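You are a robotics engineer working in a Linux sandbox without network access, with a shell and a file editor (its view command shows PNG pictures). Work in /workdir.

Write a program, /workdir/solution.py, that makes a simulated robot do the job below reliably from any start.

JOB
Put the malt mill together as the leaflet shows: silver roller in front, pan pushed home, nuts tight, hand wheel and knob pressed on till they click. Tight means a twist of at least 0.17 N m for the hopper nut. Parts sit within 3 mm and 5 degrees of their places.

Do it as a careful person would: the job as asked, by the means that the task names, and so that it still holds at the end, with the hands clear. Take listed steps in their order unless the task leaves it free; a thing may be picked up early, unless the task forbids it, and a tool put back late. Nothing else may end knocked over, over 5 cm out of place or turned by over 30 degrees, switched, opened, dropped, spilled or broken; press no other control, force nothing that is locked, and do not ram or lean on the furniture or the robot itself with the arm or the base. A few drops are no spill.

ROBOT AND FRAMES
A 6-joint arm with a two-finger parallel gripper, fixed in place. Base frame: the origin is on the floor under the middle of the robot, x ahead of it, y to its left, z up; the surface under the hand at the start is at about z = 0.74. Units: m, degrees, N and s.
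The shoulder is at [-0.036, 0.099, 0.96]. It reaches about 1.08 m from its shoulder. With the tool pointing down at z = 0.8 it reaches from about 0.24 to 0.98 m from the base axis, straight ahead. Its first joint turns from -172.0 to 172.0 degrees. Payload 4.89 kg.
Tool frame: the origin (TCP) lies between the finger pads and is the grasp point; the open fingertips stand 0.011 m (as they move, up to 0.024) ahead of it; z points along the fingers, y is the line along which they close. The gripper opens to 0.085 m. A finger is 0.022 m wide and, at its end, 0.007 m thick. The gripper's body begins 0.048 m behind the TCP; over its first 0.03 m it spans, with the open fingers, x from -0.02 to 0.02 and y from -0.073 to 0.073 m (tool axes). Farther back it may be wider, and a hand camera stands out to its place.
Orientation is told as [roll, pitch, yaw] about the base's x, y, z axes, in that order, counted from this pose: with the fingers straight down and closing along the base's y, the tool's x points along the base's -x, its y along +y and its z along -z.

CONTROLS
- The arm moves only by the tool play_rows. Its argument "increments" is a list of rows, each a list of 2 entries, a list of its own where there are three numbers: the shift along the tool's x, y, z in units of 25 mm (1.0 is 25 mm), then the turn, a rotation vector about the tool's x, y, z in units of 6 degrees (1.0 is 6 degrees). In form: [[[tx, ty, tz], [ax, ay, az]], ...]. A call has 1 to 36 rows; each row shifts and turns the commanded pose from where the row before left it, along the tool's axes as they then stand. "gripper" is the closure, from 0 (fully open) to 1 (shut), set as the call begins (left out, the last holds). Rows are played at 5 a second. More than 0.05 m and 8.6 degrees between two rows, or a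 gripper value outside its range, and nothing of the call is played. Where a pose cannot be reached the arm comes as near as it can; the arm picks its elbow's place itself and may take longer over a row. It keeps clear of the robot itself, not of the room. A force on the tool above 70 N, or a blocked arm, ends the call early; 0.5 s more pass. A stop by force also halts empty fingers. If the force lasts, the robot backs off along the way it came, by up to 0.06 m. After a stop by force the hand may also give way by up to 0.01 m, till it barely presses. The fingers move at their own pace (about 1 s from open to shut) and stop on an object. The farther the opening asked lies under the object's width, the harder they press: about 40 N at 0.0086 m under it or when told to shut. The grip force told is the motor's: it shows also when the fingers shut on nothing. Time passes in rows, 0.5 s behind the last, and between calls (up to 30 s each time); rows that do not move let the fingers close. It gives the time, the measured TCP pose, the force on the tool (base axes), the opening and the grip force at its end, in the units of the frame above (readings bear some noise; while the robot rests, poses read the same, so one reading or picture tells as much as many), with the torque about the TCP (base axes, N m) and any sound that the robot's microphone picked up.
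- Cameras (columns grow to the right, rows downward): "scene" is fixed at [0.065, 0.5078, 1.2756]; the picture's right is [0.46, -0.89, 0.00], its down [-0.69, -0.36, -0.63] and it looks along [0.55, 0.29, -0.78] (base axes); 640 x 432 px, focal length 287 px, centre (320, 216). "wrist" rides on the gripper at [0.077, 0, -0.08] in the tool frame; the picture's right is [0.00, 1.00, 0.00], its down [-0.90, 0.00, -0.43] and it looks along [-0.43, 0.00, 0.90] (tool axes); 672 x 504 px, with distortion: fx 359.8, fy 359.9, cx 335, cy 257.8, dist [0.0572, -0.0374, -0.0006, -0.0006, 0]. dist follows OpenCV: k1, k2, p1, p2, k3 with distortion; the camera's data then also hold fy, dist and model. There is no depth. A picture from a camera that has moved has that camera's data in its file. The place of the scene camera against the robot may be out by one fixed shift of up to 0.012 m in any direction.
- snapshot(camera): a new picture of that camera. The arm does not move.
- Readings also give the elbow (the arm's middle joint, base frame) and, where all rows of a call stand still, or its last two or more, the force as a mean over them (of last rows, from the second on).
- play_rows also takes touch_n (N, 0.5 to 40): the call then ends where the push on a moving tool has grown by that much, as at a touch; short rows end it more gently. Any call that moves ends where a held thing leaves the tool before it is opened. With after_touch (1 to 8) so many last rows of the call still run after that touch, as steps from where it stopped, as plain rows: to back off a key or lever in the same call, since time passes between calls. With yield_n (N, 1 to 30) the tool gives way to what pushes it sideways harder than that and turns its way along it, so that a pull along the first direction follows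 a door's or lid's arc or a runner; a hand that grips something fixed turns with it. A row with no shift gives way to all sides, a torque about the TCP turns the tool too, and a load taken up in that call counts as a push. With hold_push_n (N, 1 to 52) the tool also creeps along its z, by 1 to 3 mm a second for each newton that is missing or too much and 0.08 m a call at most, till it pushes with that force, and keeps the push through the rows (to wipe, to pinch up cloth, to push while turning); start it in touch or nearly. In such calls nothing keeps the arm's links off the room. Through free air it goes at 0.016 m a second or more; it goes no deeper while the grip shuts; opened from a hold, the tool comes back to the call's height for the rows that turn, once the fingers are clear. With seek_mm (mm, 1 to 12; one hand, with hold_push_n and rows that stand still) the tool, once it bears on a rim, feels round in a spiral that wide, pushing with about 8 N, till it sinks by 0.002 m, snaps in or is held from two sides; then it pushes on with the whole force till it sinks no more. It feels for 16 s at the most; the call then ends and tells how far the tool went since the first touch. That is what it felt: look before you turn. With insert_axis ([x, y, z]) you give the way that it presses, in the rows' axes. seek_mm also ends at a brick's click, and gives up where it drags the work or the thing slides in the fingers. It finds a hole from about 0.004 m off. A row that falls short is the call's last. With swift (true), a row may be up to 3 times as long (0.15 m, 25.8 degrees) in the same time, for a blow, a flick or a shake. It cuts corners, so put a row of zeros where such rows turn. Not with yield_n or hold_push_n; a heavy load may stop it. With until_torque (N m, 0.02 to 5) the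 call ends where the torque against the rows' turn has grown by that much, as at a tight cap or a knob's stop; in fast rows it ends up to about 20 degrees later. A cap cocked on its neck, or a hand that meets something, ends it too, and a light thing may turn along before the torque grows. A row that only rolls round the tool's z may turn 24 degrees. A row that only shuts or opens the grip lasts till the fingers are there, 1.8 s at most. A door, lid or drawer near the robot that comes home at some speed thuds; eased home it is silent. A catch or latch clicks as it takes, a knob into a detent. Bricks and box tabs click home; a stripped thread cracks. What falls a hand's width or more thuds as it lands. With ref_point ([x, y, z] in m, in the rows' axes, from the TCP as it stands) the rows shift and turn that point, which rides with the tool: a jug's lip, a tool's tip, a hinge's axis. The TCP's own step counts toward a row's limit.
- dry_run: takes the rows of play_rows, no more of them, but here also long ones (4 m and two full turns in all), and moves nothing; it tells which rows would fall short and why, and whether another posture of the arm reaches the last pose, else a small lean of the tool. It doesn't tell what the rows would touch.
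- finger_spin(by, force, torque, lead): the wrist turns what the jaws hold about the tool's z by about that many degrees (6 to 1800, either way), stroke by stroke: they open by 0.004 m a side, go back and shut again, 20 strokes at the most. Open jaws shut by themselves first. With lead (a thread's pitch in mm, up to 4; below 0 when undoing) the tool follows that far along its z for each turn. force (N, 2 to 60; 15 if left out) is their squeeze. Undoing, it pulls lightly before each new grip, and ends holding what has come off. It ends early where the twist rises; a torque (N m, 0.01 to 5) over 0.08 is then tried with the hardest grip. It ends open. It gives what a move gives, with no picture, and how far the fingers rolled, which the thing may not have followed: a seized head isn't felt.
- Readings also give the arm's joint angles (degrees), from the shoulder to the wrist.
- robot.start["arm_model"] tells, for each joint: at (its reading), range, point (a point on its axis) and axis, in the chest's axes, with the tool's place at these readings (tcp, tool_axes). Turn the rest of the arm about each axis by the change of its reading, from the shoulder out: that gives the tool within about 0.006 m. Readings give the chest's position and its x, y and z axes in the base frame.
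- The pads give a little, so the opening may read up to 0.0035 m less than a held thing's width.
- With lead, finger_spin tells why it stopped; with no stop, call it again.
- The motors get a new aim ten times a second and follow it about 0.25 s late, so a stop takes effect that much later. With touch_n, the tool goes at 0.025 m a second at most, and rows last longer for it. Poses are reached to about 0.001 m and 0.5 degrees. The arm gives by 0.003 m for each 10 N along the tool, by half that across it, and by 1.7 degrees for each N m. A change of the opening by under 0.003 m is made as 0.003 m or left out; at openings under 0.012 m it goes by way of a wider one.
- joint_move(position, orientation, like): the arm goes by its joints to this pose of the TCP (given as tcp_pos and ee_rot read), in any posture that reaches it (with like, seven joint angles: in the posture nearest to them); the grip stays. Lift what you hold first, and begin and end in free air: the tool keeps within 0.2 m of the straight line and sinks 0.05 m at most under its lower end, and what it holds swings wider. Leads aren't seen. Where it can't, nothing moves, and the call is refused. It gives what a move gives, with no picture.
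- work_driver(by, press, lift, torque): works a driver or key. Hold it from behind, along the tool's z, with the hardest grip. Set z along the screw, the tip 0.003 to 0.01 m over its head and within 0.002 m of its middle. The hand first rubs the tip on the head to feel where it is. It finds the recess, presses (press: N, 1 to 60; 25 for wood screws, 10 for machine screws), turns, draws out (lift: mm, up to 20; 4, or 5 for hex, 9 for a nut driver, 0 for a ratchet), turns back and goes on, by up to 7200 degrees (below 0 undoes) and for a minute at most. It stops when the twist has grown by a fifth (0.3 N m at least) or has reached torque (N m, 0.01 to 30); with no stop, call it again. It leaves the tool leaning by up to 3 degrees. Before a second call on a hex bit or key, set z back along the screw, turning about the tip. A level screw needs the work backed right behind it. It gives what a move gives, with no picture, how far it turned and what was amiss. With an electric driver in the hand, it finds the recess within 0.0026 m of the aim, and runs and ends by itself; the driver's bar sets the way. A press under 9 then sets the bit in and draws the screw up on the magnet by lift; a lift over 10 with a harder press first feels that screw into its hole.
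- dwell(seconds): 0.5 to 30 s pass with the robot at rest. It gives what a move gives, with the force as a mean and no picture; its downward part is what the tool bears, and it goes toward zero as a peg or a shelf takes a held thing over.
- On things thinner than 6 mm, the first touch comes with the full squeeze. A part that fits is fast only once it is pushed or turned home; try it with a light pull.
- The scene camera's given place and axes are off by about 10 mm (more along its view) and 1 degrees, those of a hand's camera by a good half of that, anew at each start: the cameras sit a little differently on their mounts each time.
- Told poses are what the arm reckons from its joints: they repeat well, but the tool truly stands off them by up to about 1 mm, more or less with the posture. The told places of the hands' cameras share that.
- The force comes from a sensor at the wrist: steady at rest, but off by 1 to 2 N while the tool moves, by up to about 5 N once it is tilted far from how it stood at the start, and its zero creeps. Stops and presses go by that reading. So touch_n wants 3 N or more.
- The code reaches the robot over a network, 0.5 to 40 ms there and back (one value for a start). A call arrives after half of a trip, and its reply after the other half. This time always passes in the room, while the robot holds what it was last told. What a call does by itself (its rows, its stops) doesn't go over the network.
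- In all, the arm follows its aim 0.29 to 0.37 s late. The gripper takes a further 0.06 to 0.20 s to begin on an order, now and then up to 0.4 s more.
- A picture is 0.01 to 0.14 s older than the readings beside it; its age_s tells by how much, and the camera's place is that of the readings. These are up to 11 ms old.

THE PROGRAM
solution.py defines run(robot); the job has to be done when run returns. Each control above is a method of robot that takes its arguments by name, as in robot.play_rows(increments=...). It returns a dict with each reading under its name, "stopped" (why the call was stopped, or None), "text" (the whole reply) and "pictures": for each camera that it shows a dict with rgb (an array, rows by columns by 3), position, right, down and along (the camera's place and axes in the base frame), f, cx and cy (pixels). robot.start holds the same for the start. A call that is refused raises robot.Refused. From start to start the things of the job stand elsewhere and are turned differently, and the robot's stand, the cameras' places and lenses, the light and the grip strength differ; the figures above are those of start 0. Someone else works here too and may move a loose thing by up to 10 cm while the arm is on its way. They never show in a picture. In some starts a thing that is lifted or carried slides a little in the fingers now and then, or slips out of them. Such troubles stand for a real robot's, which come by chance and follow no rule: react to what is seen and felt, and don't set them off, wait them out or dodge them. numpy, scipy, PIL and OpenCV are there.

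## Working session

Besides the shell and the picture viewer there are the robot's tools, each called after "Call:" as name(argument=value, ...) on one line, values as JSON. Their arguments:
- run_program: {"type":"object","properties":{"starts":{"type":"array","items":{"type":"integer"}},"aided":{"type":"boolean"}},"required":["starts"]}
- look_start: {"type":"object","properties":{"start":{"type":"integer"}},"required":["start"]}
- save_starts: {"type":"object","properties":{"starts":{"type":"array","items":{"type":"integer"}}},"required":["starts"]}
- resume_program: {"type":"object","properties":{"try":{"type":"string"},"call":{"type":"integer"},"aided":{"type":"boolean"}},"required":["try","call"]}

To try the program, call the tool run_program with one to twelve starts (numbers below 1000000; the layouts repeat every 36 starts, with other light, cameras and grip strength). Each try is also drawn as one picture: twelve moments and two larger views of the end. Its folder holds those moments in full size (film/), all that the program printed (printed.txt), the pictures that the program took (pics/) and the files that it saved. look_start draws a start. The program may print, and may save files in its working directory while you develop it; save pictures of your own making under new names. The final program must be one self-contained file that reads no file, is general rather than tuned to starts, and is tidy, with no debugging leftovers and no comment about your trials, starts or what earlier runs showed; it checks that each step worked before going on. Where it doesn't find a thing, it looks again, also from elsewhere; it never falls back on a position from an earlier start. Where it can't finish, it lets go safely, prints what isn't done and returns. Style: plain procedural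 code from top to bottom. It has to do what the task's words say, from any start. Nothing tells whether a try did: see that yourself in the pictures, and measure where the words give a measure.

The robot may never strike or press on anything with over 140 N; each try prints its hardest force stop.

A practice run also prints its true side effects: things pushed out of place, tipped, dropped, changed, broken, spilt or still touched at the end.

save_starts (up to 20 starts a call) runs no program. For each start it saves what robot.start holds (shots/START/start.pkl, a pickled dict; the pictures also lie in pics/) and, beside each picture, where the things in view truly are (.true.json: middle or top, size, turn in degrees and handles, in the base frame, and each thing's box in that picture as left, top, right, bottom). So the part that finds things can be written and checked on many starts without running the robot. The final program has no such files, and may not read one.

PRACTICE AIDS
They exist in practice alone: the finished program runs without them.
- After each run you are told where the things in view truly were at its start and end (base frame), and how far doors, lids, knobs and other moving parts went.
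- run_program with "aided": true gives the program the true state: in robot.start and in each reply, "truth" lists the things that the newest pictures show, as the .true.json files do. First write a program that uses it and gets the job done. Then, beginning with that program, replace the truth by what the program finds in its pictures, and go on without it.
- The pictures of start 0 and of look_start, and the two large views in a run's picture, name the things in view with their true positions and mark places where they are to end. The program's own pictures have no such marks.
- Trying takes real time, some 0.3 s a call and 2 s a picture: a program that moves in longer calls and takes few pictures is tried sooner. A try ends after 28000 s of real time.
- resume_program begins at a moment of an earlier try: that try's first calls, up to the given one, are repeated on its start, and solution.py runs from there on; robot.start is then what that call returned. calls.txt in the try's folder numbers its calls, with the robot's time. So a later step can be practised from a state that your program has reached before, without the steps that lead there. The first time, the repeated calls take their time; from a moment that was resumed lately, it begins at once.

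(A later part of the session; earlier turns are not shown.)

```bash
cd /workdir && cat dev/src/10_base.py dev/src/20_parts.py
```

```text
"""Assemble the malt mill as its leaflet shows.

Every part has a solid model. The wrist camera is calibrated on the mill's frame; parts are
found by colour and located by fitting their model's edges, on the table, in the hand and on
the mill. Grasps are chosen by reach and clearance, and every insertion is felt and looked at.
Lengths are metres and angles degrees, except that the part models are written in millimetres.
"""
from functools import lru_cache
from itertools import product
from types import SimpleNamespace

import cv2
import numpy as np
from scipy import ndimage
from scipy.spatial import ConvexHull
from scipy.spatial.transform import Rotation

MM = 0.001
EX, EY, EZ = np.eye(3)
COLOURS = ['table', 'green', 'yellow', 'red', 'pale', 'black', 'edge', 'mixed']


# ---------------------------------------------------------------- poses (4 x 4 matrices)

def shift(x=0.0, y=0.0, z=0.0):
    pose = np.eye(4)
    pose[:3, 3] = x, y, z
    return pose


def turn(axis, degrees):
    x, y, z = np.radians(degrees) * np.asarray(axis, float)
    pose = np.eye(4)
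    pose[:3, :3] = cv2.Rodrigues(np.array([x, y, z]))[0]
    return pose


def twist(step):
    """The pose for a shift (first three numbers) and a rotation vector in radians."""
    return shift(*step[:3]) @ turn(np.degrees(step[3:]), 1.0)


def inverse(pose):
    back = np.eye(4)
    back[:3, :3] = pose[:3, :3].T
    back[:3, 3] = -pose[:3, :3].T @ pose[:3, 3]
    return back


def apply(pose, points):
    return np.asarray(points) @ pose[:3, :3].T + pose[:3, 3]


def rotation_vector(pose):
    return Rotation.from_matrix(pose[:3, :3]).as_rotvec(degrees=True)


def gap(a, b):
    """Distance and angle between two poses."""
    return np.linalg.norm(a[:3, 3] - b[:3, 3]), np.linalg.norm(rotation_vector(inverse(a) @ b))


def heading(vector):
    return np.degrees(np.arctan2(vector[1], vector[0]))


def wrap(degrees):
    return (degrees + 180.0) % 360.0 - 180.0


def unit(vectors):
    return vectors / (np.linalg.norm(vectors, axis=-1, keepdims=True) + 1e-12)


def angle_between(a, b):
    return np.degrees(np.arccos(np.clip(unit(a) @ unit(b), -1, 1)))


# ---------------------------------------------------------------- solid models

def solid(corners, colour):
    """A convex solid with its face planes and its sharp edges."""
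    corners = np.array(corners, float) * MM
    hull = ConvexHull(corners)
    edges = []
    for face, neighbours in enumerate(hull.neighbors):
        for k, other in enumerate(neighbours):
            if other > face and hull.equations[face, :3] @ hull.equations[other, :3] < 0.97:
                edges.append(corners[np.delete(hull.simplices[face], k)])
    planes = np.unique(hull.equations.round(7), axis=0)
    return SimpleNamespace(corners=corners[hull.vertices], planes=planes, edges=edges,
                           low=corners.min(0), high=corners.max(0), colour=colour, profile=None)


def box(xs, ys, zs, colour):
    return solid([(x, y, z) for x in xs for y in ys for z in zs], colour)


def bounding_box(solids):
    corners = np.vstack([body.corners for body in solids]) / MM
    return box(*zip(corners.min(0), corners.max(0)), None)


def slab(half_x, half_y, zs, cut, colour):
    """A centred plate whose four corners are cut off."""
    outline = [(half_x - cut, half_y), (half_x, half_y - cut)]
    return solid([(i * x, j * y, z) for x, y in outline for i in (-1, 1) for j in (-1, 1)
                  for z in zs], colour)


def lathe(profile, colour, place=None):
    """A convex solid of revolution about z; profile lists (radius, height)."""
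    place = np.eye(4) if place is None else place
    angles = np.linspace(0, 2 * np.pi, 24, endpoint=False)
    corners = [(r * np.cos(a), r * np.sin(a), z) for r, z in profile for a in angles]
    body = solid(apply(place, np.array(corners) * MM) / MM, colour)
    body.edges, body.profile, body.place = [], np.array(profile, float) * MM, place
    return body


def moved(body, pose):
    if body.profile is None:
        return solid(apply(pose, body.corners) / MM, body.colour)
    return lathe(body.profile / MM, body.colour, pose @ body.place)


def ring(radius, place):
    """Points and tangents along a circle about the z axis of a pose."""
    angles = np.linspace(0, 2 * np.pi, int(np.clip(radius / MM * 3, 14, 90)), endpoint=False)
    outward = np.c_[np.cos(angles), np.sin(angles), 0 * angles]
    return apply(place, radius * outward), np.cross(EZ, outward) @ place[:3, :3].T


def along_line(a, b, spacing=2.5 * MM):
    """Points and tangents along an edge, short of its ends."""
    count = int(np.linalg.norm(b - a) / spacing)
    share = (np.arange(count)[:, None] + 0.5) / max(count, 1)
    return a + share * (b - a), np.tile(unit(b - a), (count, 1))


def depth_outside(body, points):
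    return (points @ body.planes[:, :3].T + body.planes[:, 3]).max(axis=1)


def distance_outside(body, points):
    """A close lower bound of the distance from a solid; negative inside it."""
    depth = depth_outside(body, points)
    from_box = np.linalg.norm(points - np.clip(points, body.low, body.high), axis=1)
    return np.where(depth > 0, np.maximum(depth, from_box), depth)


def outer_edges(solids):
    """Points and tangents along the edges that stand out of a union of solids."""
    lines = [along_line(a, b) for body in solids for a, b in body.edges]
    lines += [ring(r, body.place @ shift(z=z)) for body in solids if body.profile is not None
              for r, z in body.profile]
    points, tangents = np.hsplit(np.vstack([np.hstack(line) for line in lines]), 2)
    across = unit(np.cross(tangents, (0.31, 0.52, 0.8)))
    buried = np.zeros(len(points))
    for a in np.linspace(0, 2 * np.pi, 24, endpoint=False):
        probes = points + 0.6 * MM * (np.cos(a) * across + np.sin(a) * np.cross(tangents, across))
        buried += np.min([depth_outside(body, probes) for body in solids], axis=0) < 1e-7
    keep = np.flatnonzero(buried < 10.5)
    keep = keep[np.unique((points[keep] / (1.2 * MM)).round(), axis=0, return_index=True)[1]]
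    return np.c_[points[keep], tangents[keep]]


def model(solids, holes=()):
    """A part: convex solids, points on its edges and coloured points on its faces."""
    faces, colours, weights = [], [], []
    for body in solids:
        points = surface_points(body)
        for other in solids:
            if other is not body:
                points = points[depth_outside(other, points) > 0.2 * MM]
        faces.append(points)
        colours += [COLOURS.index(body.colour)] * len(points)
        weights += [max(len(points), 1) ** -0.5] * len(points)
    edges = np.vstack([outer_edges(solids)] + [
        np.hstack(ring(radius * MM, shift(*np.array(centre) * MM))) for centre, radius in holes])
    corners = np.vstack([body.corners for body in solids])
    return SimpleNamespace(solids=solids, edge=edges[:, :3], tangent=edges[:, 3:], bound=bounding_box(solids),
                           face=np.vstack(faces), colour=np.array(colours), weight=np.array(weights),
                           corners=corners[ConvexHull(corners).vertices],
                           skin=np.vstack([surface_points(body, (30 / np.ptp(corners, axis=0).max()) ** 2)
                                           for body in solids]),
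                           middle=(corners.min(0) + corners.max(0)) / 2,
                           size=corners.max(0) - corners.min(0))


def surface_points(body, density=1 / (4 * MM) ** 2):
    hull = ConvexHull(body.corners)
    triangles = body.corners[hull.simplices]
    sides = triangles[:, 1:] - triangles[:, :1]
    area = np.linalg.norm(np.cross(sides[:, 0], sides[:, 1]), axis=1) / 2
    count = int(np.clip(area.sum() * density, 20, 400))
    index = np.arange(count) + 0.5
    chosen = np.searchsorted(np.cumsum(area) / area.sum(), index / count)
    weights = np.c_[index * 0.7548777 % 1, index * 0.5698403 % 1]
    weights = np.where(weights.sum(1, keepdims=True) > 1, 1 - weights, weights)
    return triangles[chosen, 0] + np.einsum('nk,nkd->nd', weights, sides[chosen])


def hidden(solids, points, eye, margin=-0.25 * MM):
    """Which points have one of the solids, grown by the margin, between them and the eye."""
    blocked = np.zeros(len(points), bool)
    for body in solids:
        at_point = points @ body.planes[:, :3].T + body.planes[:, 3] - margin
        at_eye = body.planes[:, :3] @ eye + body.planes[:, 3] - margin
        rate = at_eye - at_point
        rate[np.abs(rate) < 1e-12] = 1e-12
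        crossing = -at_point / rate
        enter = np.where(rate < 0, crossing, 0).max(axis=1)
        leave = np.where(rate > 0, crossing, 1).min(axis=1)
        blocked |= np.maximum(enter, 0) < np.minimum(leave, 1)
    return blocked


def outline_of_round_solids(part, eye):
    """Points and tangents along the lines where the line of sight grazes a round solid."""
    lines = [np.zeros((0, 6))]
    for body in part.solids:
        if body.profile is None:
            continue
        local = apply(inverse(body.place), eye)
        for (r0, z0), (r1, z1) in zip(body.profile[:-1], body.profile[1:]):
            if abs(r1 - r0) > 1e-6 or np.hypot(*local[:2]) < 1.2 * r0:
                continue
            for side in (-1, 1):
                a = np.arctan2(local[1], local[0]) + side * np.arccos(r0 / np.hypot(*local[:2]))
                ends = [(r0 * np.cos(a), r0 * np.sin(a), z) for z in (z0, z1)]
                lines.append(np.hstack(along_line(*apply(body.place, ends), 1.5 * MM)))
    return np.vstack(lines)


# ---------------------------------------------------------------- the parts
# Each stands on z = 0. The frame's open front faces -y, and its shafts run along x.

SIDES = (-1, 1)
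STUD_X, SLOT_Y, SHAFT_Z, CHEEK_TOP = 64.0, 16.5, 85.0, 113.0


def frame_model():
    solids = [box((-83, 83), (-70, 70), (3, 11), 'green'), box((-29, 29), (48, 54), (11, 59.7), 'green')]
    for side in SIDES:
        xs = side * 29, side * 79
        solids.append(box(xs, (-45, 45), (11, 80), 'green'))
        for a, b in (-45, -22), (-11, 11), (22, 45):
            section = (a, 80), (b, 80), (a, 111), (b, 111), (a + 2, CHEEK_TOP), (b - 2, CHEEK_TOP)
            solids.append(solid([(x, y, z) for x in xs for y, z in section], 'green'))
        solids.append(lathe([(3, CHEEK_TOP), (3, 136)], 'pale', shift(side * STUD_X * MM)))
    return model(solids)


def pan_model():
    solids = [slab(27.3, 50, (0, 2.5), 1.2, 'pale'), box((-5.4, 5.4), (-75.5, -50), (12, 39.5), 'black')]
    for side in SIDES:
        solids.append(box((side * 24.9, side * 27.3), (-48.8, 48.8), (0, 41.7), 'pale'))
        solids.append(box((-26.1, 26.1), (side * 47.6, side * 50), (0, 41.7), 'pale'))
    return model(solids)


def roller_model(colour):
    """Its axis is x, with the collar at +x."""
    axis = shift(z=16 * MM) @ turn(EY, 90)
    return model([lathe([(16, -27), (16, 27)], colour, axis), lathe([(5, -76.3), (5, 81)], 'pale', axis),
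                  lathe([(8, 81), (8, 85)], 'pale', axis), lathe([(4, 85), (4, 97.7)], 'pale', axis)])


def keeper_model():
    legs = [box((-11, 11), (side * 11.8, side * 21.2), (0.5, 21.5), 'yellow') for side in SIDES]
    return model([slab(11, 34, (21.5, 29.5), 2, 'yellow')] + legs, [((0, 0, 29.5), 3.6)])


def hopper_model():
    solids = []
    for side in SIDES:
        wall = (50, 74), (50, 46.5), (13, 0)
        slope = (50, 46.5), (47.2, 47.5), (13, 0), (10.2, 1)
        solids += [
            box((side * 27, side * 76), (-24, 24), (0, 4), 'pale'),
            solid([(side * x, k * y, z) for x in (24.2, 27) for k in SIDES for y, z in wall], 'pale'),
            box((-27, 27), (side * 47.2, side * 50), (46.5, 74), 'pale'),
            solid([(k * 27, side * y, z) for k in SIDES for y, z in slope], 'pale')]
    return model(solids, [((side * STUD_X, 0, 4), 3.6) for side in SIDES])


def guard_model():
    solids = [box((-7.2, 7.2), (-5.6, 5.6), (3.5, 22.7), 'red')]
    solids += [box((-22.5, 22.5), (side * 38, side * 46), (0, 3.5), 'red') for side in SIDES]
    solids += [box((x - 1.8, x + 1.8), (-38, 38), (0, 3.5), 'red') for x in np.linspace(-20.7, 20.7, 5)]
    return model(solids)


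def lid_model():
    return model([box((-28, 28), (-51, 51), (6, 9), 'black'), box((-23, 23), (-46, 46), (0, 6), 'black'),
                  lathe([(9, 9), (9, 25), (7, 27)], 'black')])


def nut_model():
    return model([lathe([(8.5, 0), (8.5, 8)], 'black'),
                  lathe([(12.5, 8), (12.5, 22.7), (11.2, 24)], 'black')])


def knob_model():
    return model([lathe([(14, 0), (14, 24.7), (12.7, 26)], 'yellow')], [((0, 0, 0), 4.6)])


def wheel_model():
    """Its handle is at +x."""
    return model([lathe([(40, 0), (40, 9)], 'red'), lathe([(11, 9), (11, 26.8), (9.8, 28)], 'red'),
                  lathe([(6, 9), (6, 38.5), (4.5, 40)], 'black', shift(32 * MM))])


def rest_model():
    return model([box((-35, 35), (-70, 70), (0, 7), 'pale')])


def leaflet_model():
    """A card on a wedge that leans back from its lower edge."""
    return model([solid([(x, y, z) for x in (-210, 210) for y, z in ((0, 0), (150, 259), (150, 0))], 'mixed')])


def hand_solids(opening):
    """Fingers, linkage and body of the gripper in the tool frame, at an opening in mm."""
    inner, tip = opening / 2, fingertip(opening)
    solids = [box((-20, 20), (-38, 38), (-78, -62), 'black'), lathe([(40, -145), (40, -78)], 'black')]
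    pad = (inner, tip), (inner + 7, tip), (inner + 13, tip - 28), (inner, tip - 38), (inner + 13, tip - 38)
    joint = (inner + 2, tip - 38), (inner + 13, tip - 30), (inner + 31, tip - 48), (inner + 2, tip - 51), \
        (inner + 31, tip - 57)
    inner_link = (inner + 1, tip - 41), (inner + 14, tip - 41), (7, -78), (20, -78)
    outer_link = (inner + 31, tip - 50), (inner + 19, tip - 50), (70, -70), (68, -92), (30, -92)
    for side in SIDES:
        for section, half in (pad, 11), (joint, 13.5), (inner_link, 19.5), (outer_link, 12):
            solids.append(solid([(k * half, side * y, z) for k in SIDES for y, z in section], 'black'))
    return solids


def fingertip(opening):
    """How far the fingertips stand ahead of the TCP, in mm, at an opening in mm."""
    return np.sqrt(57.5 ** 2 - (opening / 2 - 5.7) ** 2) - 33.2


@lru_cache(maxsize=None)
def hand_model(opening):
    """The gripper's solids, and spheres (x, y, z, radius) round it, its camera and the wrist."""
    solids = hand_solids(opening)
    skin = [body.corners for body in solids[2:]]
    skin += [along_line(a, b, 6 * MM)[0] for body in solids[2:] for a, b in body.edges]
    skin += [along_line(a, b, 6 * MM)[0] * (1 / 3, 1, 1) for pad in solids[2::4] for a, b in pad.edges]
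    skin = np.vstack(skin + [solids[0].corners, ring(0.058, shift(z=-0.082))[0]])
    skin = skin[np.unique((skin / (3 * MM)).round(), axis=0, return_index=True)[1]]
    spheres = [(0, 0, z, 56) for z in (-120, -150, -180)] + [(0, 0, -215, 58), (0, 0, -250, 62)]
    spheres += [(82, y, -91, 34) for y in (-8, 8)] + [(50, 0, -115, 22)]
    return SimpleNamespace(solids=solids, bound=bounding_box(solids),
                           spheres=np.vstack([np.c_[skin, np.zeros(len(skin))], np.array(spheres) * MM]))
```

```bash
cd /workdir && cat dev/src/25_arm.py dev/src/30_fit.py
```

```text
# ---------------------------------------------------------------- the arm

SHOULDER = np.array([0.06, 0.0, 0.96])
UPPER_ARM, FOREARM, SIDE_STEP, WRIST_STEP, WRIST_TO_TCP = 0.425, 0.392, 0.134, 0.1, 0.242
MAST = np.array([-0.1, -0.18, 0.0])
ELBOW_ROOM = (0, 0.108), (0.07, 0.125), (SIDE_STEP, 0.125)  # along its axis: how far it keeps from the mast
JOINT_LIMITS = np.array([(-104, 118), (-90, 105), (14, 152), (-60, 265), (20, 141), (-170, 170)])
FINGERS_DOWN = turn(EY, 180)
FULL_OPENING = 85.0
TABLE_HEIGHT = 0.74
CARRY_HEIGHT, EDGE_DISTANCES = 0.045, (0.2, 0.14, 0.08)  # a load goes low, and well inside the edge
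STILL = [[0.0, 0.0, 0.0], [0.0, 0.0, 0.0]]

# What the program knows: the robot's last reading, the camera's calibration and the things.
now = SimpleNamespace()


class Failed(Exception):
    """A step did not work."""


def joints_for(tool):
    """Joint angles for a tool pose with the elbow up and clear of the stand's mast, or None."""
    z = tool[:3, 2]
    wrist = tool[:3, 3] - WRIST_TO_TCP * z - SHOULDER
    radius = np.hypot(*wrist[:2])
    if radius < 0.3:
        return None
    base = np.arctan2(wrist[1], wrist[0]) - np.arcsin(SIDE_STEP / radius)
    out, side = np.array([np.cos(base), np.sin(base), 0]), np.array([-np.sin(base), np.cos(base), 0])
    link = unit(np.cross(z, side))
    reach, height = (wrist - WRIST_STEP * link) @ out, (wrist - WRIST_STEP * link)[2]
    cosine = (reach ** 2 + height ** 2 - UPPER_ARM ** 2 - FOREARM ** 2) / (2 * UPPER_ARM * FOREARM)
    if abs(cosine) > 1 or reach < 0.2:
        return None
    elbow = np.arccos(cosine)
    lift = np.arctan2(reach, height) - np.arctan2(FOREARM * np.sin(elbow), UPPER_ARM + FOREARM * cosine)
    at_elbow = (SHOULDER + UPPER_ARM * np.sin(lift) * out - MAST)[:2]
    if any(np.linalg.norm(at_elbow + way * side[:2]) < room for way, room in ELBOW_ROOM):
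        return None
    joints = np.degrees([base, lift, elbow, lift + elbow + np.arctan2(link[2], link @ out),
                         np.arccos(np.clip(z @ side, -1, 1)),
                         np.arctan2(-tool[:3, 0] @ np.cross(z, link), -tool[:3, 0] @ link)])
    return joints if np.all((joints > JOINT_LIMITS[:, 0]) & (joints < JOINT_LIMITS[:, 1])) else None


def arm_chain(joints):
    """Poses of the elbow, the first wrist joint and the tool."""
    base, lift, elbow, pitch, sway, roll = joints
    at_elbow = shift(*SHOULDER) @ turn(EZ, base) @ turn(EY, lift) @ shift(z=UPPER_ARM)
    at_wrist = at_elbow @ turn(EY, elbow) @ shift(z=FOREARM) @ turn(EY, -pitch)
    tool = at_wrist @ shift(WRIST_STEP, SIDE_STEP) @ turn(EX, 90 - sway) @ FINGERS_DOWN
    return at_elbow, at_wrist, tool @ turn(EZ, roll) @ shift(z=WRIST_TO_TCP)


def outward(point):
    """Heading and distance of a point from the arm's first axis."""
    offset = np.asarray(point[:2]) - SHOULDER[:2]
    return heading(offset), np.linalg.norm(offset)


def polar(direction, radius, z):
    return shift(*SHOULDER[:2]) @ turn(EZ, direction) @ shift(radius, 0, z)


def distance_to(things, spheres):
    """The least distance between spheres (x, y, z, radius) and the things, up to 4 cm."""
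    least = 0.04
    for thing in things:
        if thing.pose is None:
            continue
        local = apply(inverse(thing.pose), spheres[:, :3])
        near = distance_outside(thing.model.bound, local) - spheres[:, 3] < least
        if near.any():
            for body in thing.model.solids:
                least = min(least, (distance_outside(body, local[near]) - spheres[near, 3]).min())
    return least


def part_spheres(part, pose):
    points = apply(pose, np.vstack([part.corners, part.edge[::4], part.face[::2]]))
    return np.c_[points, np.zeros(len(points))]


def inside_by(outline, points):
    return -(np.atleast_2d(points)[:, :2] @ outline[:, :2].T + outline[:, 2]).max(axis=1)


def clearance(tool, opening, but=(), load=None):
    """How far the hand, the arm and a load (model, pose in the hand) stay from everything."""
    joints = joints_for(tool)
    if joints is None:
        return -1.0
    hand = hand_model(round(opening)).spheres
    at_elbow, at_wrist, _ = arm_chain(joints)
    forearm = np.linspace(at_wrist[:3, 3], at_elbow[:3, 3], 10)[:7]
    wrist = apply(at_wrist, [(0, SIDE_STEP / 2, 0), (0, SIDE_STEP, 0), (WRIST_STEP / 2, SIDE_STEP, 0)])
    spheres = np.vstack([np.c_[apply(tool, hand[:, :3]), hand[:, 3]], np.c_[forearm, [0.072] * 7],
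                         np.c_[wrist, [0.065] * 3]])
    if now.room is not None and (inside_by(now.room, spheres) - spheres[:, 3]).min() < -0.03:
        return -1.0
    if load is not None:
        spheres = np.vstack([spheres, part_spheres(load[0], tool @ load[1])])
    things = [thing for thing in now.things if thing is not now.held and not any(thing is b for b in but)]
    return min((spheres[:, 2] - spheres[:, 3]).min() - now.table, distance_to(things, spheres))


def read(reply):
    now.reply, now.heard = reply, now.heard + str(reply.get('heard', ''))
    now.stop = reply.get('stopped') or next((key for key in reply if 'out of reach' in key or 'leant on' in key), '')
    now.tool = shift(*reply['tcp_pos'])
    now.tool[:3, :3] = Rotation.from_euler('xyz', reply['ee_rot'], degrees=True).as_matrix()
    now.tool = now.tool @ FINGERS_DOWN
    now.opening = reply['grip_width'] / MM
    now.force, now.torque = np.array(reply['force']), np.array(reply['torque'])


def line(start, end, step=0.04, angle=7.5):
    """Poses after `start` along a straight line to `end`."""
    spin = rotation_vector(inverse(start) @ end)
    way = end[:3, 3] - start[:3, 3]
    count = max(1, int(np.ceil(max(np.linalg.norm(way) / step, np.linalg.norm(spin) / angle))))
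    return [shift(*way * k / count) @ start @ turn(spin, k / count) for k in range(1, count + 1)]


def swing(start, end):
    """Close-set poses after `start` as the joints turn evenly to `end`."""
    first, last = joints_for(start), joints_for(end)
    count = 2 + int(np.abs((last - first) * (2.5, 2, 1.5, 1, 1, 0.7)).max())
    return [arm_chain(first + share * (last - first))[2] for share in np.linspace(0, 1, count)[1:-1]] + [end]


def thinned(start, poses):
    """As few of the close-set poses as rows allow; a load is carried at half the pace."""
    kept, step = [start], 0.045 if now.held is None else 0.025
    for pose, following in zip(poses, poses[1:]):
        distance, angle = gap(kept[-1], following)
        if distance > step - 0.005 or angle > 7.5:
            kept += line(kept[-1], pose, step, 8.0)
    return kept[1:] + line(kept[-1], poses[-1], step, 8.0)


def play(poses, rest=0, **options):
    """Aim the tool through the poses and rest for some rows; tells whether nothing stopped it."""
    steps = [inverse(a) @ b for a, b in zip([now.aim] + poses, poses)]
    rows = [[(step[:3, 3] / 0.025).tolist(), (rotation_vector(step) / 6).tolist()] for step in steps]
    rows += [STILL] * rest
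    for first in range(0, len(rows), 36):
        read(now.robot.play_rows(increments=rows[first:first + 36], **options))
        if now.stop:
            now.aim = now.tool
            return False
    now.aim = poses[-1] if poses else now.aim
    return True


def move(goal, step=0.04, **options):
    return play(line(now.aim, goal, step), **options)


def settle(goal):
    """Go to a pose in free air and take out what the arm misses it by, in its smallest steps."""
    move(goal, 0.01, rest=1)
    for _ in range(3):
        way = np.round((goal[:3, 3] - now.tool[:3, 3]) / MM * 0.85) * MM
        spin = np.round(rotation_vector(goal @ inverse(now.tool)) / 0.5 * 0.8) * 0.5
        if not way.any() and not spin.any():
            break
        aim = turn(spin, 1.0) @ now.aim
        aim[:3, 3] = now.aim[:3, 3] + way
        move(aim, rest=1)
    now.aim = shift(*goal[:3, 3] - now.aim[:3, 3]) @ now.aim


def nudge(way, step=0.04, **options):
    """Shift the tool by a vector of the base frame."""
    return move(shift(*way) @ now.aim, step, **options)


def feel(way, step, force):
    """Shift the tool until it presses on something twice at one spot; tells whether it got through."""
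    start, along, got = now.aim, unit(way), -np.inf
    for _ in range(6):
        if move(shift(*way) @ start, step, touch_n=force):
            return True
        before, got = got, along @ (now.tool[:3, 3] - start[:3, 3])
        if 'on the row' not in now.stop:
            break
        now.aim = shift(*along * got) @ start
        if got < before + 0.8 * MM:
            break
    return False


def closure(opening):
    return float(np.clip(1 - opening / FULL_OPENING, 0, 1))


def set_fingers(opening):
    play([], rest=1, gripper=closure(opening))


def drawn_in(tool, way):
    """The pose shifted towards the robot."""
    return shift(*-way * turn(EZ, outward(tool[:3, 3])[0])[:3, 0]) @ tool


def raised(tool, height):
    """The pose at least that high, drawn in or ahead as far as the arm's reach demands; or None."""
    high = shift(z=max(height - tool[2, 3], 0)) @ tool
    for way in np.arange(0, 0.3, 0.015):
        for pose in drawn_in(high, way), shift(x=way) @ high, shift(x=way) @ drawn_in(high, way):
            if joints_for(pose) is not None:
                return pose
    return None


def is_clear(poses, opening, margin):
    """Whether the hand and its load keep a margin along close-set poses."""
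    load = None if now.held is None else (now.held.model, now.in_hand)
    index = 0
    while index < len(poses):
        room = clearance(poses[index], opening, load=load)
        if room < margin:
            return False
        index += 1 + int((room - margin) / 0.007)
    return True


def close_set(poses):
    return poses[:1] + [pose for a, b in zip(poses, poses[1:]) for pose in line(a, b, 0.009)]


def off_the_edge(poses, keep):
    """A level way, bent to lead the load away from the table's edge, up to a distance that it is to keep."""
    middles = np.array([apply(pose @ now.in_hand, now.held.model.middle) for pose in poses])
    beyond = middles[:, :2] @ now.outline[:, :2].T + now.outline[:, 2]
    inside, from_ends = -beyond.max(axis=1), np.linalg.norm(middles[:, None] - middles[[0, -1]], axis=2)
    wanted = np.minimum((inside[[0, -1]] + from_ends).min(axis=1), keep)
    ways = np.minimum(inside - wanted, 0)[:, None] * unit(np.exp(beyond / 0.03) @ now.outline[:, :2])
    return close_set([shift(*way) @ pose for way, pose in zip(ways, poses)])


def let_down(poses, opening, margin):
    """A level way, let down so that the load passes as low over the table as the things on it allow."""
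    load, drops = (now.held.model, now.in_hand), []
    for pose in poses[::3]:
        height = apply(pose @ now.in_hand, now.held.model.corners)[:, 2].min() - now.table
        steps = np.arange(0, max(height - CARRY_HEIGHT, MM), 0.015)
        drops.append(next((last for last, drop in zip(steps, steps[1:])
                           if clearance(shift(z=-drop) @ pose, opening, load=load) < margin + 0.009), steps[-1]))
    along = np.cumsum([0] + [max(way, angle * MM) for way, angle in map(gap, poses, poses[1:])])
    sloped = (np.array(drops) + 2 * np.abs(along[::3, None] - along[::3])).min(axis=1)
    return close_set([shift(z=-drop) @ pose for drop, pose in zip(np.interp(along, along[::3], sloped), poses)])


def route(goal, opening, margin):
    """The legs of the lowest clear way to the goal: up, across by the joints and down."""
    load = None if now.held is None else (now.held.model, now.in_hand)
    if joints_for(goal) is None:
        return None
    near_ends = [min(clearance(pose, opening, load=load) - 0.0015, margin / 6) for pose in (now.aim, goal)]

    def legs_by(*across):
        legs = line(now.aim, across[0][0], 0.004), *across, line(across[-1][-1], goal, 0.004)
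        margins = near_ends[0], *[margin] * len(across), near_ends[1]
        return legs if all(is_clear(leg, opening, room) for leg, room in zip(legs, margins)) else None

    lowest = min(now.aim[2, 3], goal[2, 3])
    if np.linalg.norm(now.aim[:2, 3] - goal[:2, 3]) > 0.06:
        lowest = max(lowest, now.table + 0.13)
    for height in np.r_[lowest, np.arange(lowest + 0.02, now.table + 0.5, 0.02)]:
        up, over = raised(now.aim, height), raised(goal, height)
        if up is None or over is None or not all(is_clear([pose], opening, margin) for pose in (up, over)):
            continue
        for keep, radius in product(EDGE_DISTANCES if load and margin > 0.01 else [0], (np.inf, 0.65, 0.52)):
            first, last = (drawn_in(pose, max(outward(pose[:3, 3])[1] - radius, 0)) for pose in (up, over))
            if joints_for(first) is None or joints_for(last) is None:
                continue
            across = [up] + line(up, first, 0.007), swing(first, last), line(last, over, 0.007)
            legs = legs_by(off_the_edge(sum(across, []), keep)) if keep else legs_by(*across)
            if legs is not None:
                return (keep and legs_by(let_down(legs[1], opening, margin))) or legs
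    return None


def edge_upwards():
    """Where the hand is hemmed in, feel a little way up; tells whether it moved."""
    higher = raised(now.aim, now.aim[2, 3] + 0.035)
    if higher is None or is_clear([now.aim], now.opening, 0.01):
        return False
    return feel(higher[:3, 3] - now.aim[:3, 3], 0.004, 8)


def travel(goal, opening=None):
    """Go to a pose clear of everything known, with the fingers set to an opening on the way."""
    widest = now.opening if opening is None else max(opening, now.opening)
    margins = (0.03, 0.016, 0.006) if now.held is now.frame else (0.016, 0.006)
    for _ in range(5):
        legs = next(filter(None, (route(goal, widest, margin) for margin in margins)), None)
        if legs is not None or not edge_upwards():
            break
    if legs is None:
        raise Failed('no clear way for the arm')
    poses = [now.aim]
    for leg in legs:
        if len(leg) > 1 or not np.allclose(poses[-1], leg[0], atol=1e-5):
            poses += thinned(poses[-1], leg) + [leg[-1]] * 2
    options = {} if opening is None else {'gripper': closure(opening)}
    if not play(poses[1:] or [goal], **options):
        raise Failed('the arm was stopped on its way: %s' % now.stop)


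def camera_aim(target, distance, direction, dip):
    """The tool pose whose camera looks at a point along a heading, dipping under the level."""
    tool = turn(EZ, direction) @ turn(EY, dip - 64.5) @ FINGERS_DOWN
    return shift(*(target - apply(tool, [0.077 - 0.43 * distance, 0, -0.08 + 0.903 * distance]))) @ tool


# ---------------------------------------------------------------- pictures and edge fitting

# How far a thing may be from where it is believed: shifts along and turns about x, y and z.
UNCALIBRATED = 0.01, 0.01, 0.01, 0.5, 0.5, 8.0
ROUGHLY = 0.008, 0.008, 0.002, 0.1, 0.1, 8.0
ANYHOW = 0.004, 0.004, 0.004, 6.0, 6.0, 6.0
ON_TABLE = 0.01, 0.01, 0.0002, 0.05, 0.05, 5.0
ON_SEAT = 0.001, 0.001, 0.001, 0.5, 0.5, 0.5
SLIDING = 0.004, 0.001, 0.004, 0.05, 0.05, 0.05
TILTING = 0.004, 0.001, 0.004, 1.0, 4.0, 1.0


def project(view, points):
    """Pixels of base-frame points."""
    local = apply(inverse(view.pose), points)
    depth = np.maximum(local[:, 2], 1e-4)
    x, y = local[:, 0] / depth, local[:, 1] / depth
    k1, k2, p1, p2, k3 = view.dist
    r2 = np.minimum(x * x + y * y, 2.0)
    scale = 1 + r2 * (k1 + r2 * (k2 + r2 * k3))
    u = x * scale + 2 * p1 * x * y + p2 * (r2 + 2 * x * x)
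    v = y * scale + p1 * (r2 + 2 * y * y) + 2 * p2 * x * y
    pixels = np.c_[u, v] * view.focal + view.centre
    pixels[(local[:, 2] < 0.01) | (r2 >= 2.0)] = -1000
    return pixels


def in_picture(view, pixels, border=4):
    rows, columns = view.free.shape
    u, v = np.round(pixels).astype(int).T
    inside = (u >= border) & (u < columns - border) & (v >= border) & (v < rows - border)
    inside[inside] = view.free[v[inside], u[inside]]
    return inside


def sample(image, pixels):
    pixels = pixels.astype(np.float32)
    return cv2.remap(image, pixels[..., 0], pixels[..., 1], cv2.INTER_LINEAR,
                     borderMode=cv2.BORDER_REPLICATE)


def seen(view, part, pose, points, others=()):
    """Which of a part's points show in the picture; others lists (model, pose) in the way."""
    placed = apply(pose, points)
    shown = in_picture(view, project(view, placed))
    eye = view.pose[:3, 3]
    shown[shown] = ~hidden(part.solids, points[shown], apply(inverse(pose), eye))
    for other, other_pose in view.hand + list(others):
        if other is not part:
            back = inverse(other_pose)
            local, local_eye = apply(back, placed), apply(back, eye)
            near = shown & hidden([other.bound], local, local_eye, MM)
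            if near.any():
                shown[near] = ~hidden(other.solids, local[near], local_eye, 0.7 * MM)
    return shown


def visible_edges(view, part, pose, others=()):
    grazing = outline_of_round_solids(part, apply(inverse(pose), view.pose[:3, 3]))
    points = np.vstack([part.edge, grazing[:, :3]])
    tangents = np.vstack([part.tangent, grazing[:, 3:]])
    shown = seen(view, part, pose, points, others)
    return points[shown], tangents[shown]


def measure_edges(view, pose, points, tangents, reach):
    """Search across each edge point for the picture's edge: pixels, normals, offsets, strength."""
    pixels = project(view, apply(pose, points))
    along = unit(project(view, apply(pose, points + 0.5 * MM * tangents)) - pixels)
    normals = np.c_[-along[:, 1], along[:, 0]]
    steps = np.arange(-np.ceil(reach) - 1.5, np.ceil(reach) + 1.51, 0.5)
    across = pixels[:, None] + steps[None, :, None] * normals[:, None]
    profile = sum(sample(view.smooth, across + k * along[:, None]) for k in (-1.5, 0, 1.5)) / 3
    slope = np.linalg.norm(profile[:, 2:] - profile[:, :-2], axis=2)
    left, centre, right = slope[:, :-2], slope[:, 1:-1], slope[:, 2:]
    peak = (centre >= left) & (centre > right)
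    nearness = np.exp(-0.5 * (steps[2:-2] / (0.6 * reach)) ** 2)
    best = np.argmax(peak * np.sqrt(centre) * nearness, axis=1)
    index = np.arange(len(best)), best
    a, b, c = left[index], centre[index], right[index]
    offsets = steps[2:-2][best] + 0.25 * np.clip((a - c) / (a - 2 * b + c - 1e-6), -1, 1)
    return pixels, normals, offsets, b * peak[index]


def on_edge(view, offsets, strength):
    return (np.abs(offsets) < 1.0) & (strength > 3.0 * view.noise)


def edge_weights(view, offsets, strength, reach):
    clear = np.clip((strength - 2.0 * view.noise) / (4.0 * view.noise + 6.0), 0, 1)
    return clear / (1 + (offsets / (0.25 * reach)) ** 2)


def edge_jacobian(view, placed, normals, pivot):
    """How far edge points move along their normals per shift and turn about a pivot pose."""
    pixels = project(view, placed)
    by_shift = np.stack([((project(view, placed + 1e-5 * axis) - pixels) * normals).sum(1) / 1e-5
                         for axis in pivot[:3, :3].T], axis=1)
    return np.c_[by_shift, np.cross(apply(inverse(pivot), placed), by_shift)]


def fit(views, part, pose, spread, reaches=(8, 6, 4, 3, 2, 2), others=(), axes=None):
    """Refine a part's pose on the edges in the pictures.

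    spread holds how far the part may be from the given pose: three shifts in metres and three
    turns in degrees, along the axes of the pose `axes` (the base's if left out).
    Returns the pose and the share of its visible edges that lie on edges of the pictures.
    """
    spread = np.r_[spread[:3], np.radians(spread[3:])] + 1e-9
    pivot = np.eye(4) if axes is None else axes.copy()
    total, share = np.zeros(6), 0.0
    for reach in reaches:
        edges = [visible_edges(view, part, pose, others) for view in views]
        if sum(len(points) for points, _ in edges) < 15:
            return pose, 0.0
        for _ in range(2):
            pivot[:3, 3] = apply(pose, part.middle)
            matrix, vector, matched = np.eye(6), -total / spread, []
            for view, (points, tangents) in zip(views, edges):
                if not len(points):
                    continue
                _, normals, offsets, strength = measure_edges(view, pose, points, tangents, reach)
                weights = edge_weights(view, offsets, strength, reach)
                jacobian = edge_jacobian(view, apply(pose, points), normals, pivot) * spread
                matrix += jacobian.T @ (jacobian * weights[:, None])
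                vector += jacobian.T @ (weights * offsets)
                matched.append(on_edge(view, offsets, strength))
            step = np.linalg.solve(matrix, vector) * spread
            total += step
            pose = pivot @ twist(step) @ inverse(pivot) @ pose
            share = np.concatenate(matched).mean()
    return pose, share
```

```bash
cd /workdir && cat dev/src/35_view.py dev/src/40_things.py
```

```text
def outline(view, body, pose):
    """The convex outline of a solid in a picture, in sixteenths of a pixel, or None."""
    pixels = project(view, apply(pose, body.corners))
    pixels = pixels[pixels[:, 0] > -999]
    return cv2.convexHull((16 * pixels).astype(np.int32)) if len(pixels) > 2 else None


def silhouette(view, placed, grow=0):
    """A mask of the pixels that the (model, pose) pairs cover."""
    mask = np.zeros(view.smooth.shape[:2], np.uint8)
    for part, pose in placed:
        for body in part.solids:
            hull = outline(view, body, pose)
            if hull is not None:
                cv2.fillConvexPoly(mask, hull, 1, shift=4)
    return cv2.dilate(mask, np.ones((2 * grow + 1, 2 * grow + 1), np.uint8)) > 0


def make_view(picture):
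    told = shift(*picture['position'])
    told[:3, :3] = Rotation.from_matrix(np.c_[picture['right'], picture['down'], picture['along']]).as_matrix()
    smooth = cv2.GaussianBlur(picture['rgb'].astype(np.float32), (0, 0), 0.6)
    grain = np.linalg.norm(np.diff(cv2.blur(smooth, (1, 3)), axis=1), axis=2)
    focal = np.array([picture['f'], picture.get('fy', picture['f'])], float)
    return SimpleNamespace(told=told, pose=told, told_focal=focal, focal=focal, smooth=smooth,
                           centre=np.array([picture['cx'], picture['cy']], float),
                           dist=np.array(picture.get('dist', np.zeros(5)), float), hand=[],
                           free=np.ones(smooth.shape[:2], bool), noise=max(np.percentile(grain, 35), 0.5))


def mount(view):
    """Give a wrist view the camera's calibration."""
    view.pose, view.focal = view.told @ now.mount, view.told_focal * now.zoom


def look():
    """A picture from the wrist camera."""
    view = make_view(now.robot.snapshot(camera='wrist')['pictures']['wrist'])
    view.hand = [(hand_model(round(now.opening)), now.tool)]
    if now.held is not None:
        view.hand.append((now.held.model, now.tool @ now.in_hand))
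    mount(view)
    return view


def in_the_way(thing=None):
    """Model and pose of everything else that stands about."""
    return [(other.model, other.pose) for other in now.things
            if other is not thing and other is not now.held and other.pose is not None]


def mill():
    """Model and pose of the frame and of all that is mounted on it."""
    return [(thing.model, thing.pose) for thing in now.things if thing.on_mill is not None and thing.pose is not None]


def calibrate(views, reaches):
    """Fit the camera's mount and focal length together with the frame's place on the table."""
    frame = now.frame
    spread = np.r_[[0.008] * 3, [0.012] * 3, 0.003, 0.03, 0.03, 0.003, 0.1]
    for reach in reaches:
        known = np.r_[now.mount[:3, 3], np.radians(rotation_vector(now.mount)), now.zoom - 1,
                      0, 0, frame.pose[2, 3] - TABLE_HEIGHT, 0]
        matrix, vector = np.eye(11), -known / spread
        for view in views:
            mount(view)
            points, tangents = visible_edges(view, frame.model, frame.pose, in_the_way(frame))
            if len(points) > 15:
                pixels, normals, offsets, strength = measure_edges(view, frame.pose, points, tangents, reach)
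                weights = 0.1 * edge_weights(view, offsets, strength, reach)
                placed = apply(frame.pose, points)
                jacobian = spread * np.c_[-edge_jacobian(view, placed, normals, view.pose),
                                          ((pixels - view.centre) * normals).sum(1),
                                          edge_jacobian(view, placed, normals, frame.pose)[:, [0, 1, 2, 5]]]
                matrix += jacobian.T @ (jacobian * weights[:, None])
                vector += jacobian.T @ (weights * offsets)
        step = np.linalg.solve(matrix, vector) * spread
        now.mount, now.zoom = now.mount @ twist(step[:6]), now.zoom + step[6]
        frame.pose = frame.pose @ twist(np.r_[step[7:10], 0, 0, step[10]])
    now.table = frame.pose[2, 3]
    for view in views:
        mount(view)


# ---------------------------------------------------------------- the things and their grasps

ALL_LEANS = range(-180, 180, 15)
ALONG_X, ALONG_Y, ALONG_Z = turn(EZ, 90), np.eye(4), turn(EX, 90)
HALF_TURNS = [np.eye(4), turn(EZ, 180)]
ANY_TURN = [turn(EZ, angle) for angle in range(0, 360, 15)]
ANY_ROLL = [shift(z=16 * MM) @ turn(EX, angle) @ shift(z=-16 * MM) for angle in range(0, 360, 5)]


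def at(x=0.0, y=0.0, z=0.0):
    """A shift in millimetres."""
    return shift(x * MM, y * MM, z * MM)


def pinches(points, across, width, depths, leans=ALL_LEANS, cost=0.0):
    """Grasps at points of a part that close along the y axis of the turn `across`.

    The fingers lean about the closing axis, and their tips pass the point by one of the depths.
    """
    poses = [(rank, at(*point) @ across @ turn(EY, lean) @ FINGERS_DOWN @ flip @ at(z=depth - fingertip(width)))
             for point in np.atleast_2d(points) for lean in leans for flip in HALF_TURNS
             for rank, depth in enumerate(depths)]
    return [SimpleNamespace(pose=pose, square=pose, width=width, cost=cost + 0.3 * rank) for rank, pose in poses]


def all_round(point, width, depths, leans=ALL_LEANS, cost=0.0):
    """Grasps from any side across an upright cylinder."""
    return [grasp for angle in range(0, 180, 30) for grasp in pinches(point, turn(EZ, angle), width, depths, leans, cost)]


def upright(poses):
    return [pose for pose in poses if pose[2, 2] > 0.999]


def new_thing(name, part, alike=(np.eye(4),), seat=None, fitting=(), shifting=()):
    """alike: turns that leave it the same; fitting and shifting: grasps to mount and to move it."""
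    seats = [] if seat is None else [seat @ same for same in alike]
    for grasps, spare in (fitting, 18), (shifting, 8):
        for grasp in grasps:
            grasp.opening = min(grasp.width + spare, FULL_OPENING)
    return SimpleNamespace(name=name, model=part, alike=np.array(alike), seats=seats, rests=[np.eye(4)],
                           fitting=list(fitting), shifting=list(shifting), pose=None, on_mill=None)


def new_pan():
    shifting = (pinches((0, -65, 28), ALONG_X, 10.8, (10,)) + pinches((0, 0, 26), ALONG_X, 54.6, (12, 4))
                + pinches([(0, -30, 21), (0, 30, 21)], ALONG_X, 54.6, (6,), cost=0.5)
                + pinches((0, 48.8, 33), ALONG_Y, 2.4, (6,), cost=1.0)
                + pinches([(x, y, 20.8) for x in (-20, 20) for y in (-25, 0, 25)], ALONG_Z, 41.7, (6,), cost=1.0))
    return new_thing('pan', pan_model(), seat=at(0, -2, 12), shifting=shifting,
                     fitting=pinches((0, -65, 28), ALONG_X, 10.8, (12,), (-15, -32)))


def new_roller(name, colour, seat):
    leans = range(-45, 46, 15)
    shifting = (pinches((0, 0, 16), ALONG_Y, 32, (7, 3), leans)
                + pinches([(-18, 0, 16), (18, 0, 16)], ALONG_Y, 32, (7, 2), leans, 0.6))
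    roller = new_thing(name, roller_model(colour), ANY_ROLL, seat,
                       pinches((0, 0, 16), ALONG_Y, 32, (8,), (-15, 0, 15)), shifting)
    roller.rests = [at(), at(z=6)]
    return roller


def new_keeper(side):
    shifting = (pinches((0, 0, 25), ALONG_X, 22, (9, 3)) + pinches((0, 0, 25.5), ALONG_Y, 68, (7, 3), cost=0.5)
                + pinches([(0, 24, 25.5), (0, 16.5, 8)], ALONG_X, 22, (4,), cost=0.7)
                + pinches((0, 0, 8), ALONG_Y, 42.4, (5,), cost=0.7)
                + pinches((0, 17, 15), ALONG_Z, 29, (5,), cost=1.0)
                + pinches((0, 31, 25.5), ALONG_Z, 8, (5,), cost=1.0))
    return new_thing('keeper', keeper_model(), HALF_TURNS, at(side * STUD_X, 0, CHEEK_TOP - 21.5),
                     pinches((0, 0, 26), ALONG_X, 22, (3,), (0,)), shifting)


def new_hopper():
    shifting = (pinches((0, 0, 60), ALONG_X, 54, (12, 4)) + pinches((0, 25, 60), ALONG_X, 54, (10,), cost=0.2)
                + pinches((0, 48.6, 64), ALONG_Y, 2.8, (5,), cost=0.5)
                + pinches((60, 0, 2), ALONG_Y, 48, (6,), cost=1.0))
    return new_thing('hopper', hopper_model(), HALF_TURNS, at(z=CHEEK_TOP + 8),
                     pinches((0, 0, 62), ALONG_X, 54, (14,), (0,)), shifting)


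def new_nut(side):
    shifting = pinches((0, 0, 16), ALONG_Y, 25, (7, 3)) + pinches((0, 0, 12), ALONG_Z, 24, (6, 2), (0,), 1.0)
    nut = new_thing('nut', nut_model(), ANY_TURN, None, pinches((0, 0, 16), ALONG_Y, 25, (7,), (0,))[:1], shifting)
    nut.seats = [at(side * STUD_X, 0, CHEEK_TOP + 12) @ turn(EZ, 90 + 90 * side)]
    return nut


def new_guard():
    shifting = (pinches((0, 0, 17), ALONG_Y, 11.2, (8, 3)) + pinches((0, 0, 17), ALONG_X, 14.4, (8, 3))
                + pinches([(0, 36, 2), (0, 10, 2)], ALONG_X, 45, (5,), cost=1.0)
                + pinches([(0, 42, 1.7), (16, 36, 1.7), (-16, 36, 1.7)], ALONG_Z, 3.5, (5,), cost=1.0))
    return new_thing('guard', guard_model(), HALF_TURNS, at(z=163.3),
                     pinches((0, 0, 15), ALONG_Y, 11.2, (8,), (0,)), shifting)


def new_lid():
    shifting = (all_round((0, 0, 22), 18, (7, 3)) + pinches([(0, 36, 7.5), (0, 0, 7.5)], ALONG_X, 56, (5,), cost=1.0)
                + pinches([(0, 41, 4.5)] + [(x, y, 4.5) for x in (-18, 18) for y in (0, 38)], ALONG_Z, 9, (5,), cost=1.0))
    return new_thing('lid', lid_model(), HALF_TURNS, at(z=189), all_round((0, 0, 19), 18, (7,), (0,)), shifting)


def new_knob():
    shifting = pinches((0, 0, 15), ALONG_Y, 28, (8, 3)) + pinches((0, 0, 13), ALONG_Z, 26, (7, 2), (0,), 1.0)
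    return new_thing('knob', knob_model(), ANY_TURN, at(-85, SLOT_Y, SHAFT_Z) @ turn(EY, -90),
                     pinches((0, 0, 18), ALONG_Y, 28, (8,), (45,)), shifting)


def new_wheel():
    rim = [apply(turn(EZ, angle), (31, 0, 4.5)) for angle in range(45, 316, 45)]
    shifting = (all_round((0, 0, 23), 22, (10, 5)) + pinches(rim, ALONG_Z, 9, (5,), cost=1.0)
                + all_round((0, 0, 4.5), 80, (5,), cost=1.5))
    return new_thing('hand wheel', wheel_model(), seat=at(85, -SLOT_Y, SHAFT_Z) @ turn(EY, 90), shifting=shifting,
                     fitting=pinches((0, 0, 24), ALONG_Y, 22, (7,), (-45,)))


def mill_parts():
    """The parts in the leaflet's order, each with its seat in the frame."""
    return [new_pan(), new_roller('black roller', 'black', at(0, SLOT_Y, SHAFT_Z - 16) @ turn(EZ, 180)),
            new_roller('silver roller', 'pale', at(0, -SLOT_Y, SHAFT_Z - 16)), new_keeper(-1), new_keeper(1),
            new_hopper(), new_nut(-1), new_nut(1), new_guard(), new_lid(), new_knob(), new_wheel()]


def mill_frame():
    cheeks = pinches([(-54, 0, 100), (54, 0, 100)], ALONG_X, 50, (18,), (0,))
    frame = new_thing('frame', frame_model(), fitting=cheeks)
    frame.on_mill = np.eye(4)
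    return frame


def place_frame(pose):
    """Note where the frame is, with all that is mounted on it."""
    for thing in now.things:
        if thing.on_mill is not None:
            thing.pose = pose @ thing.on_mill
```

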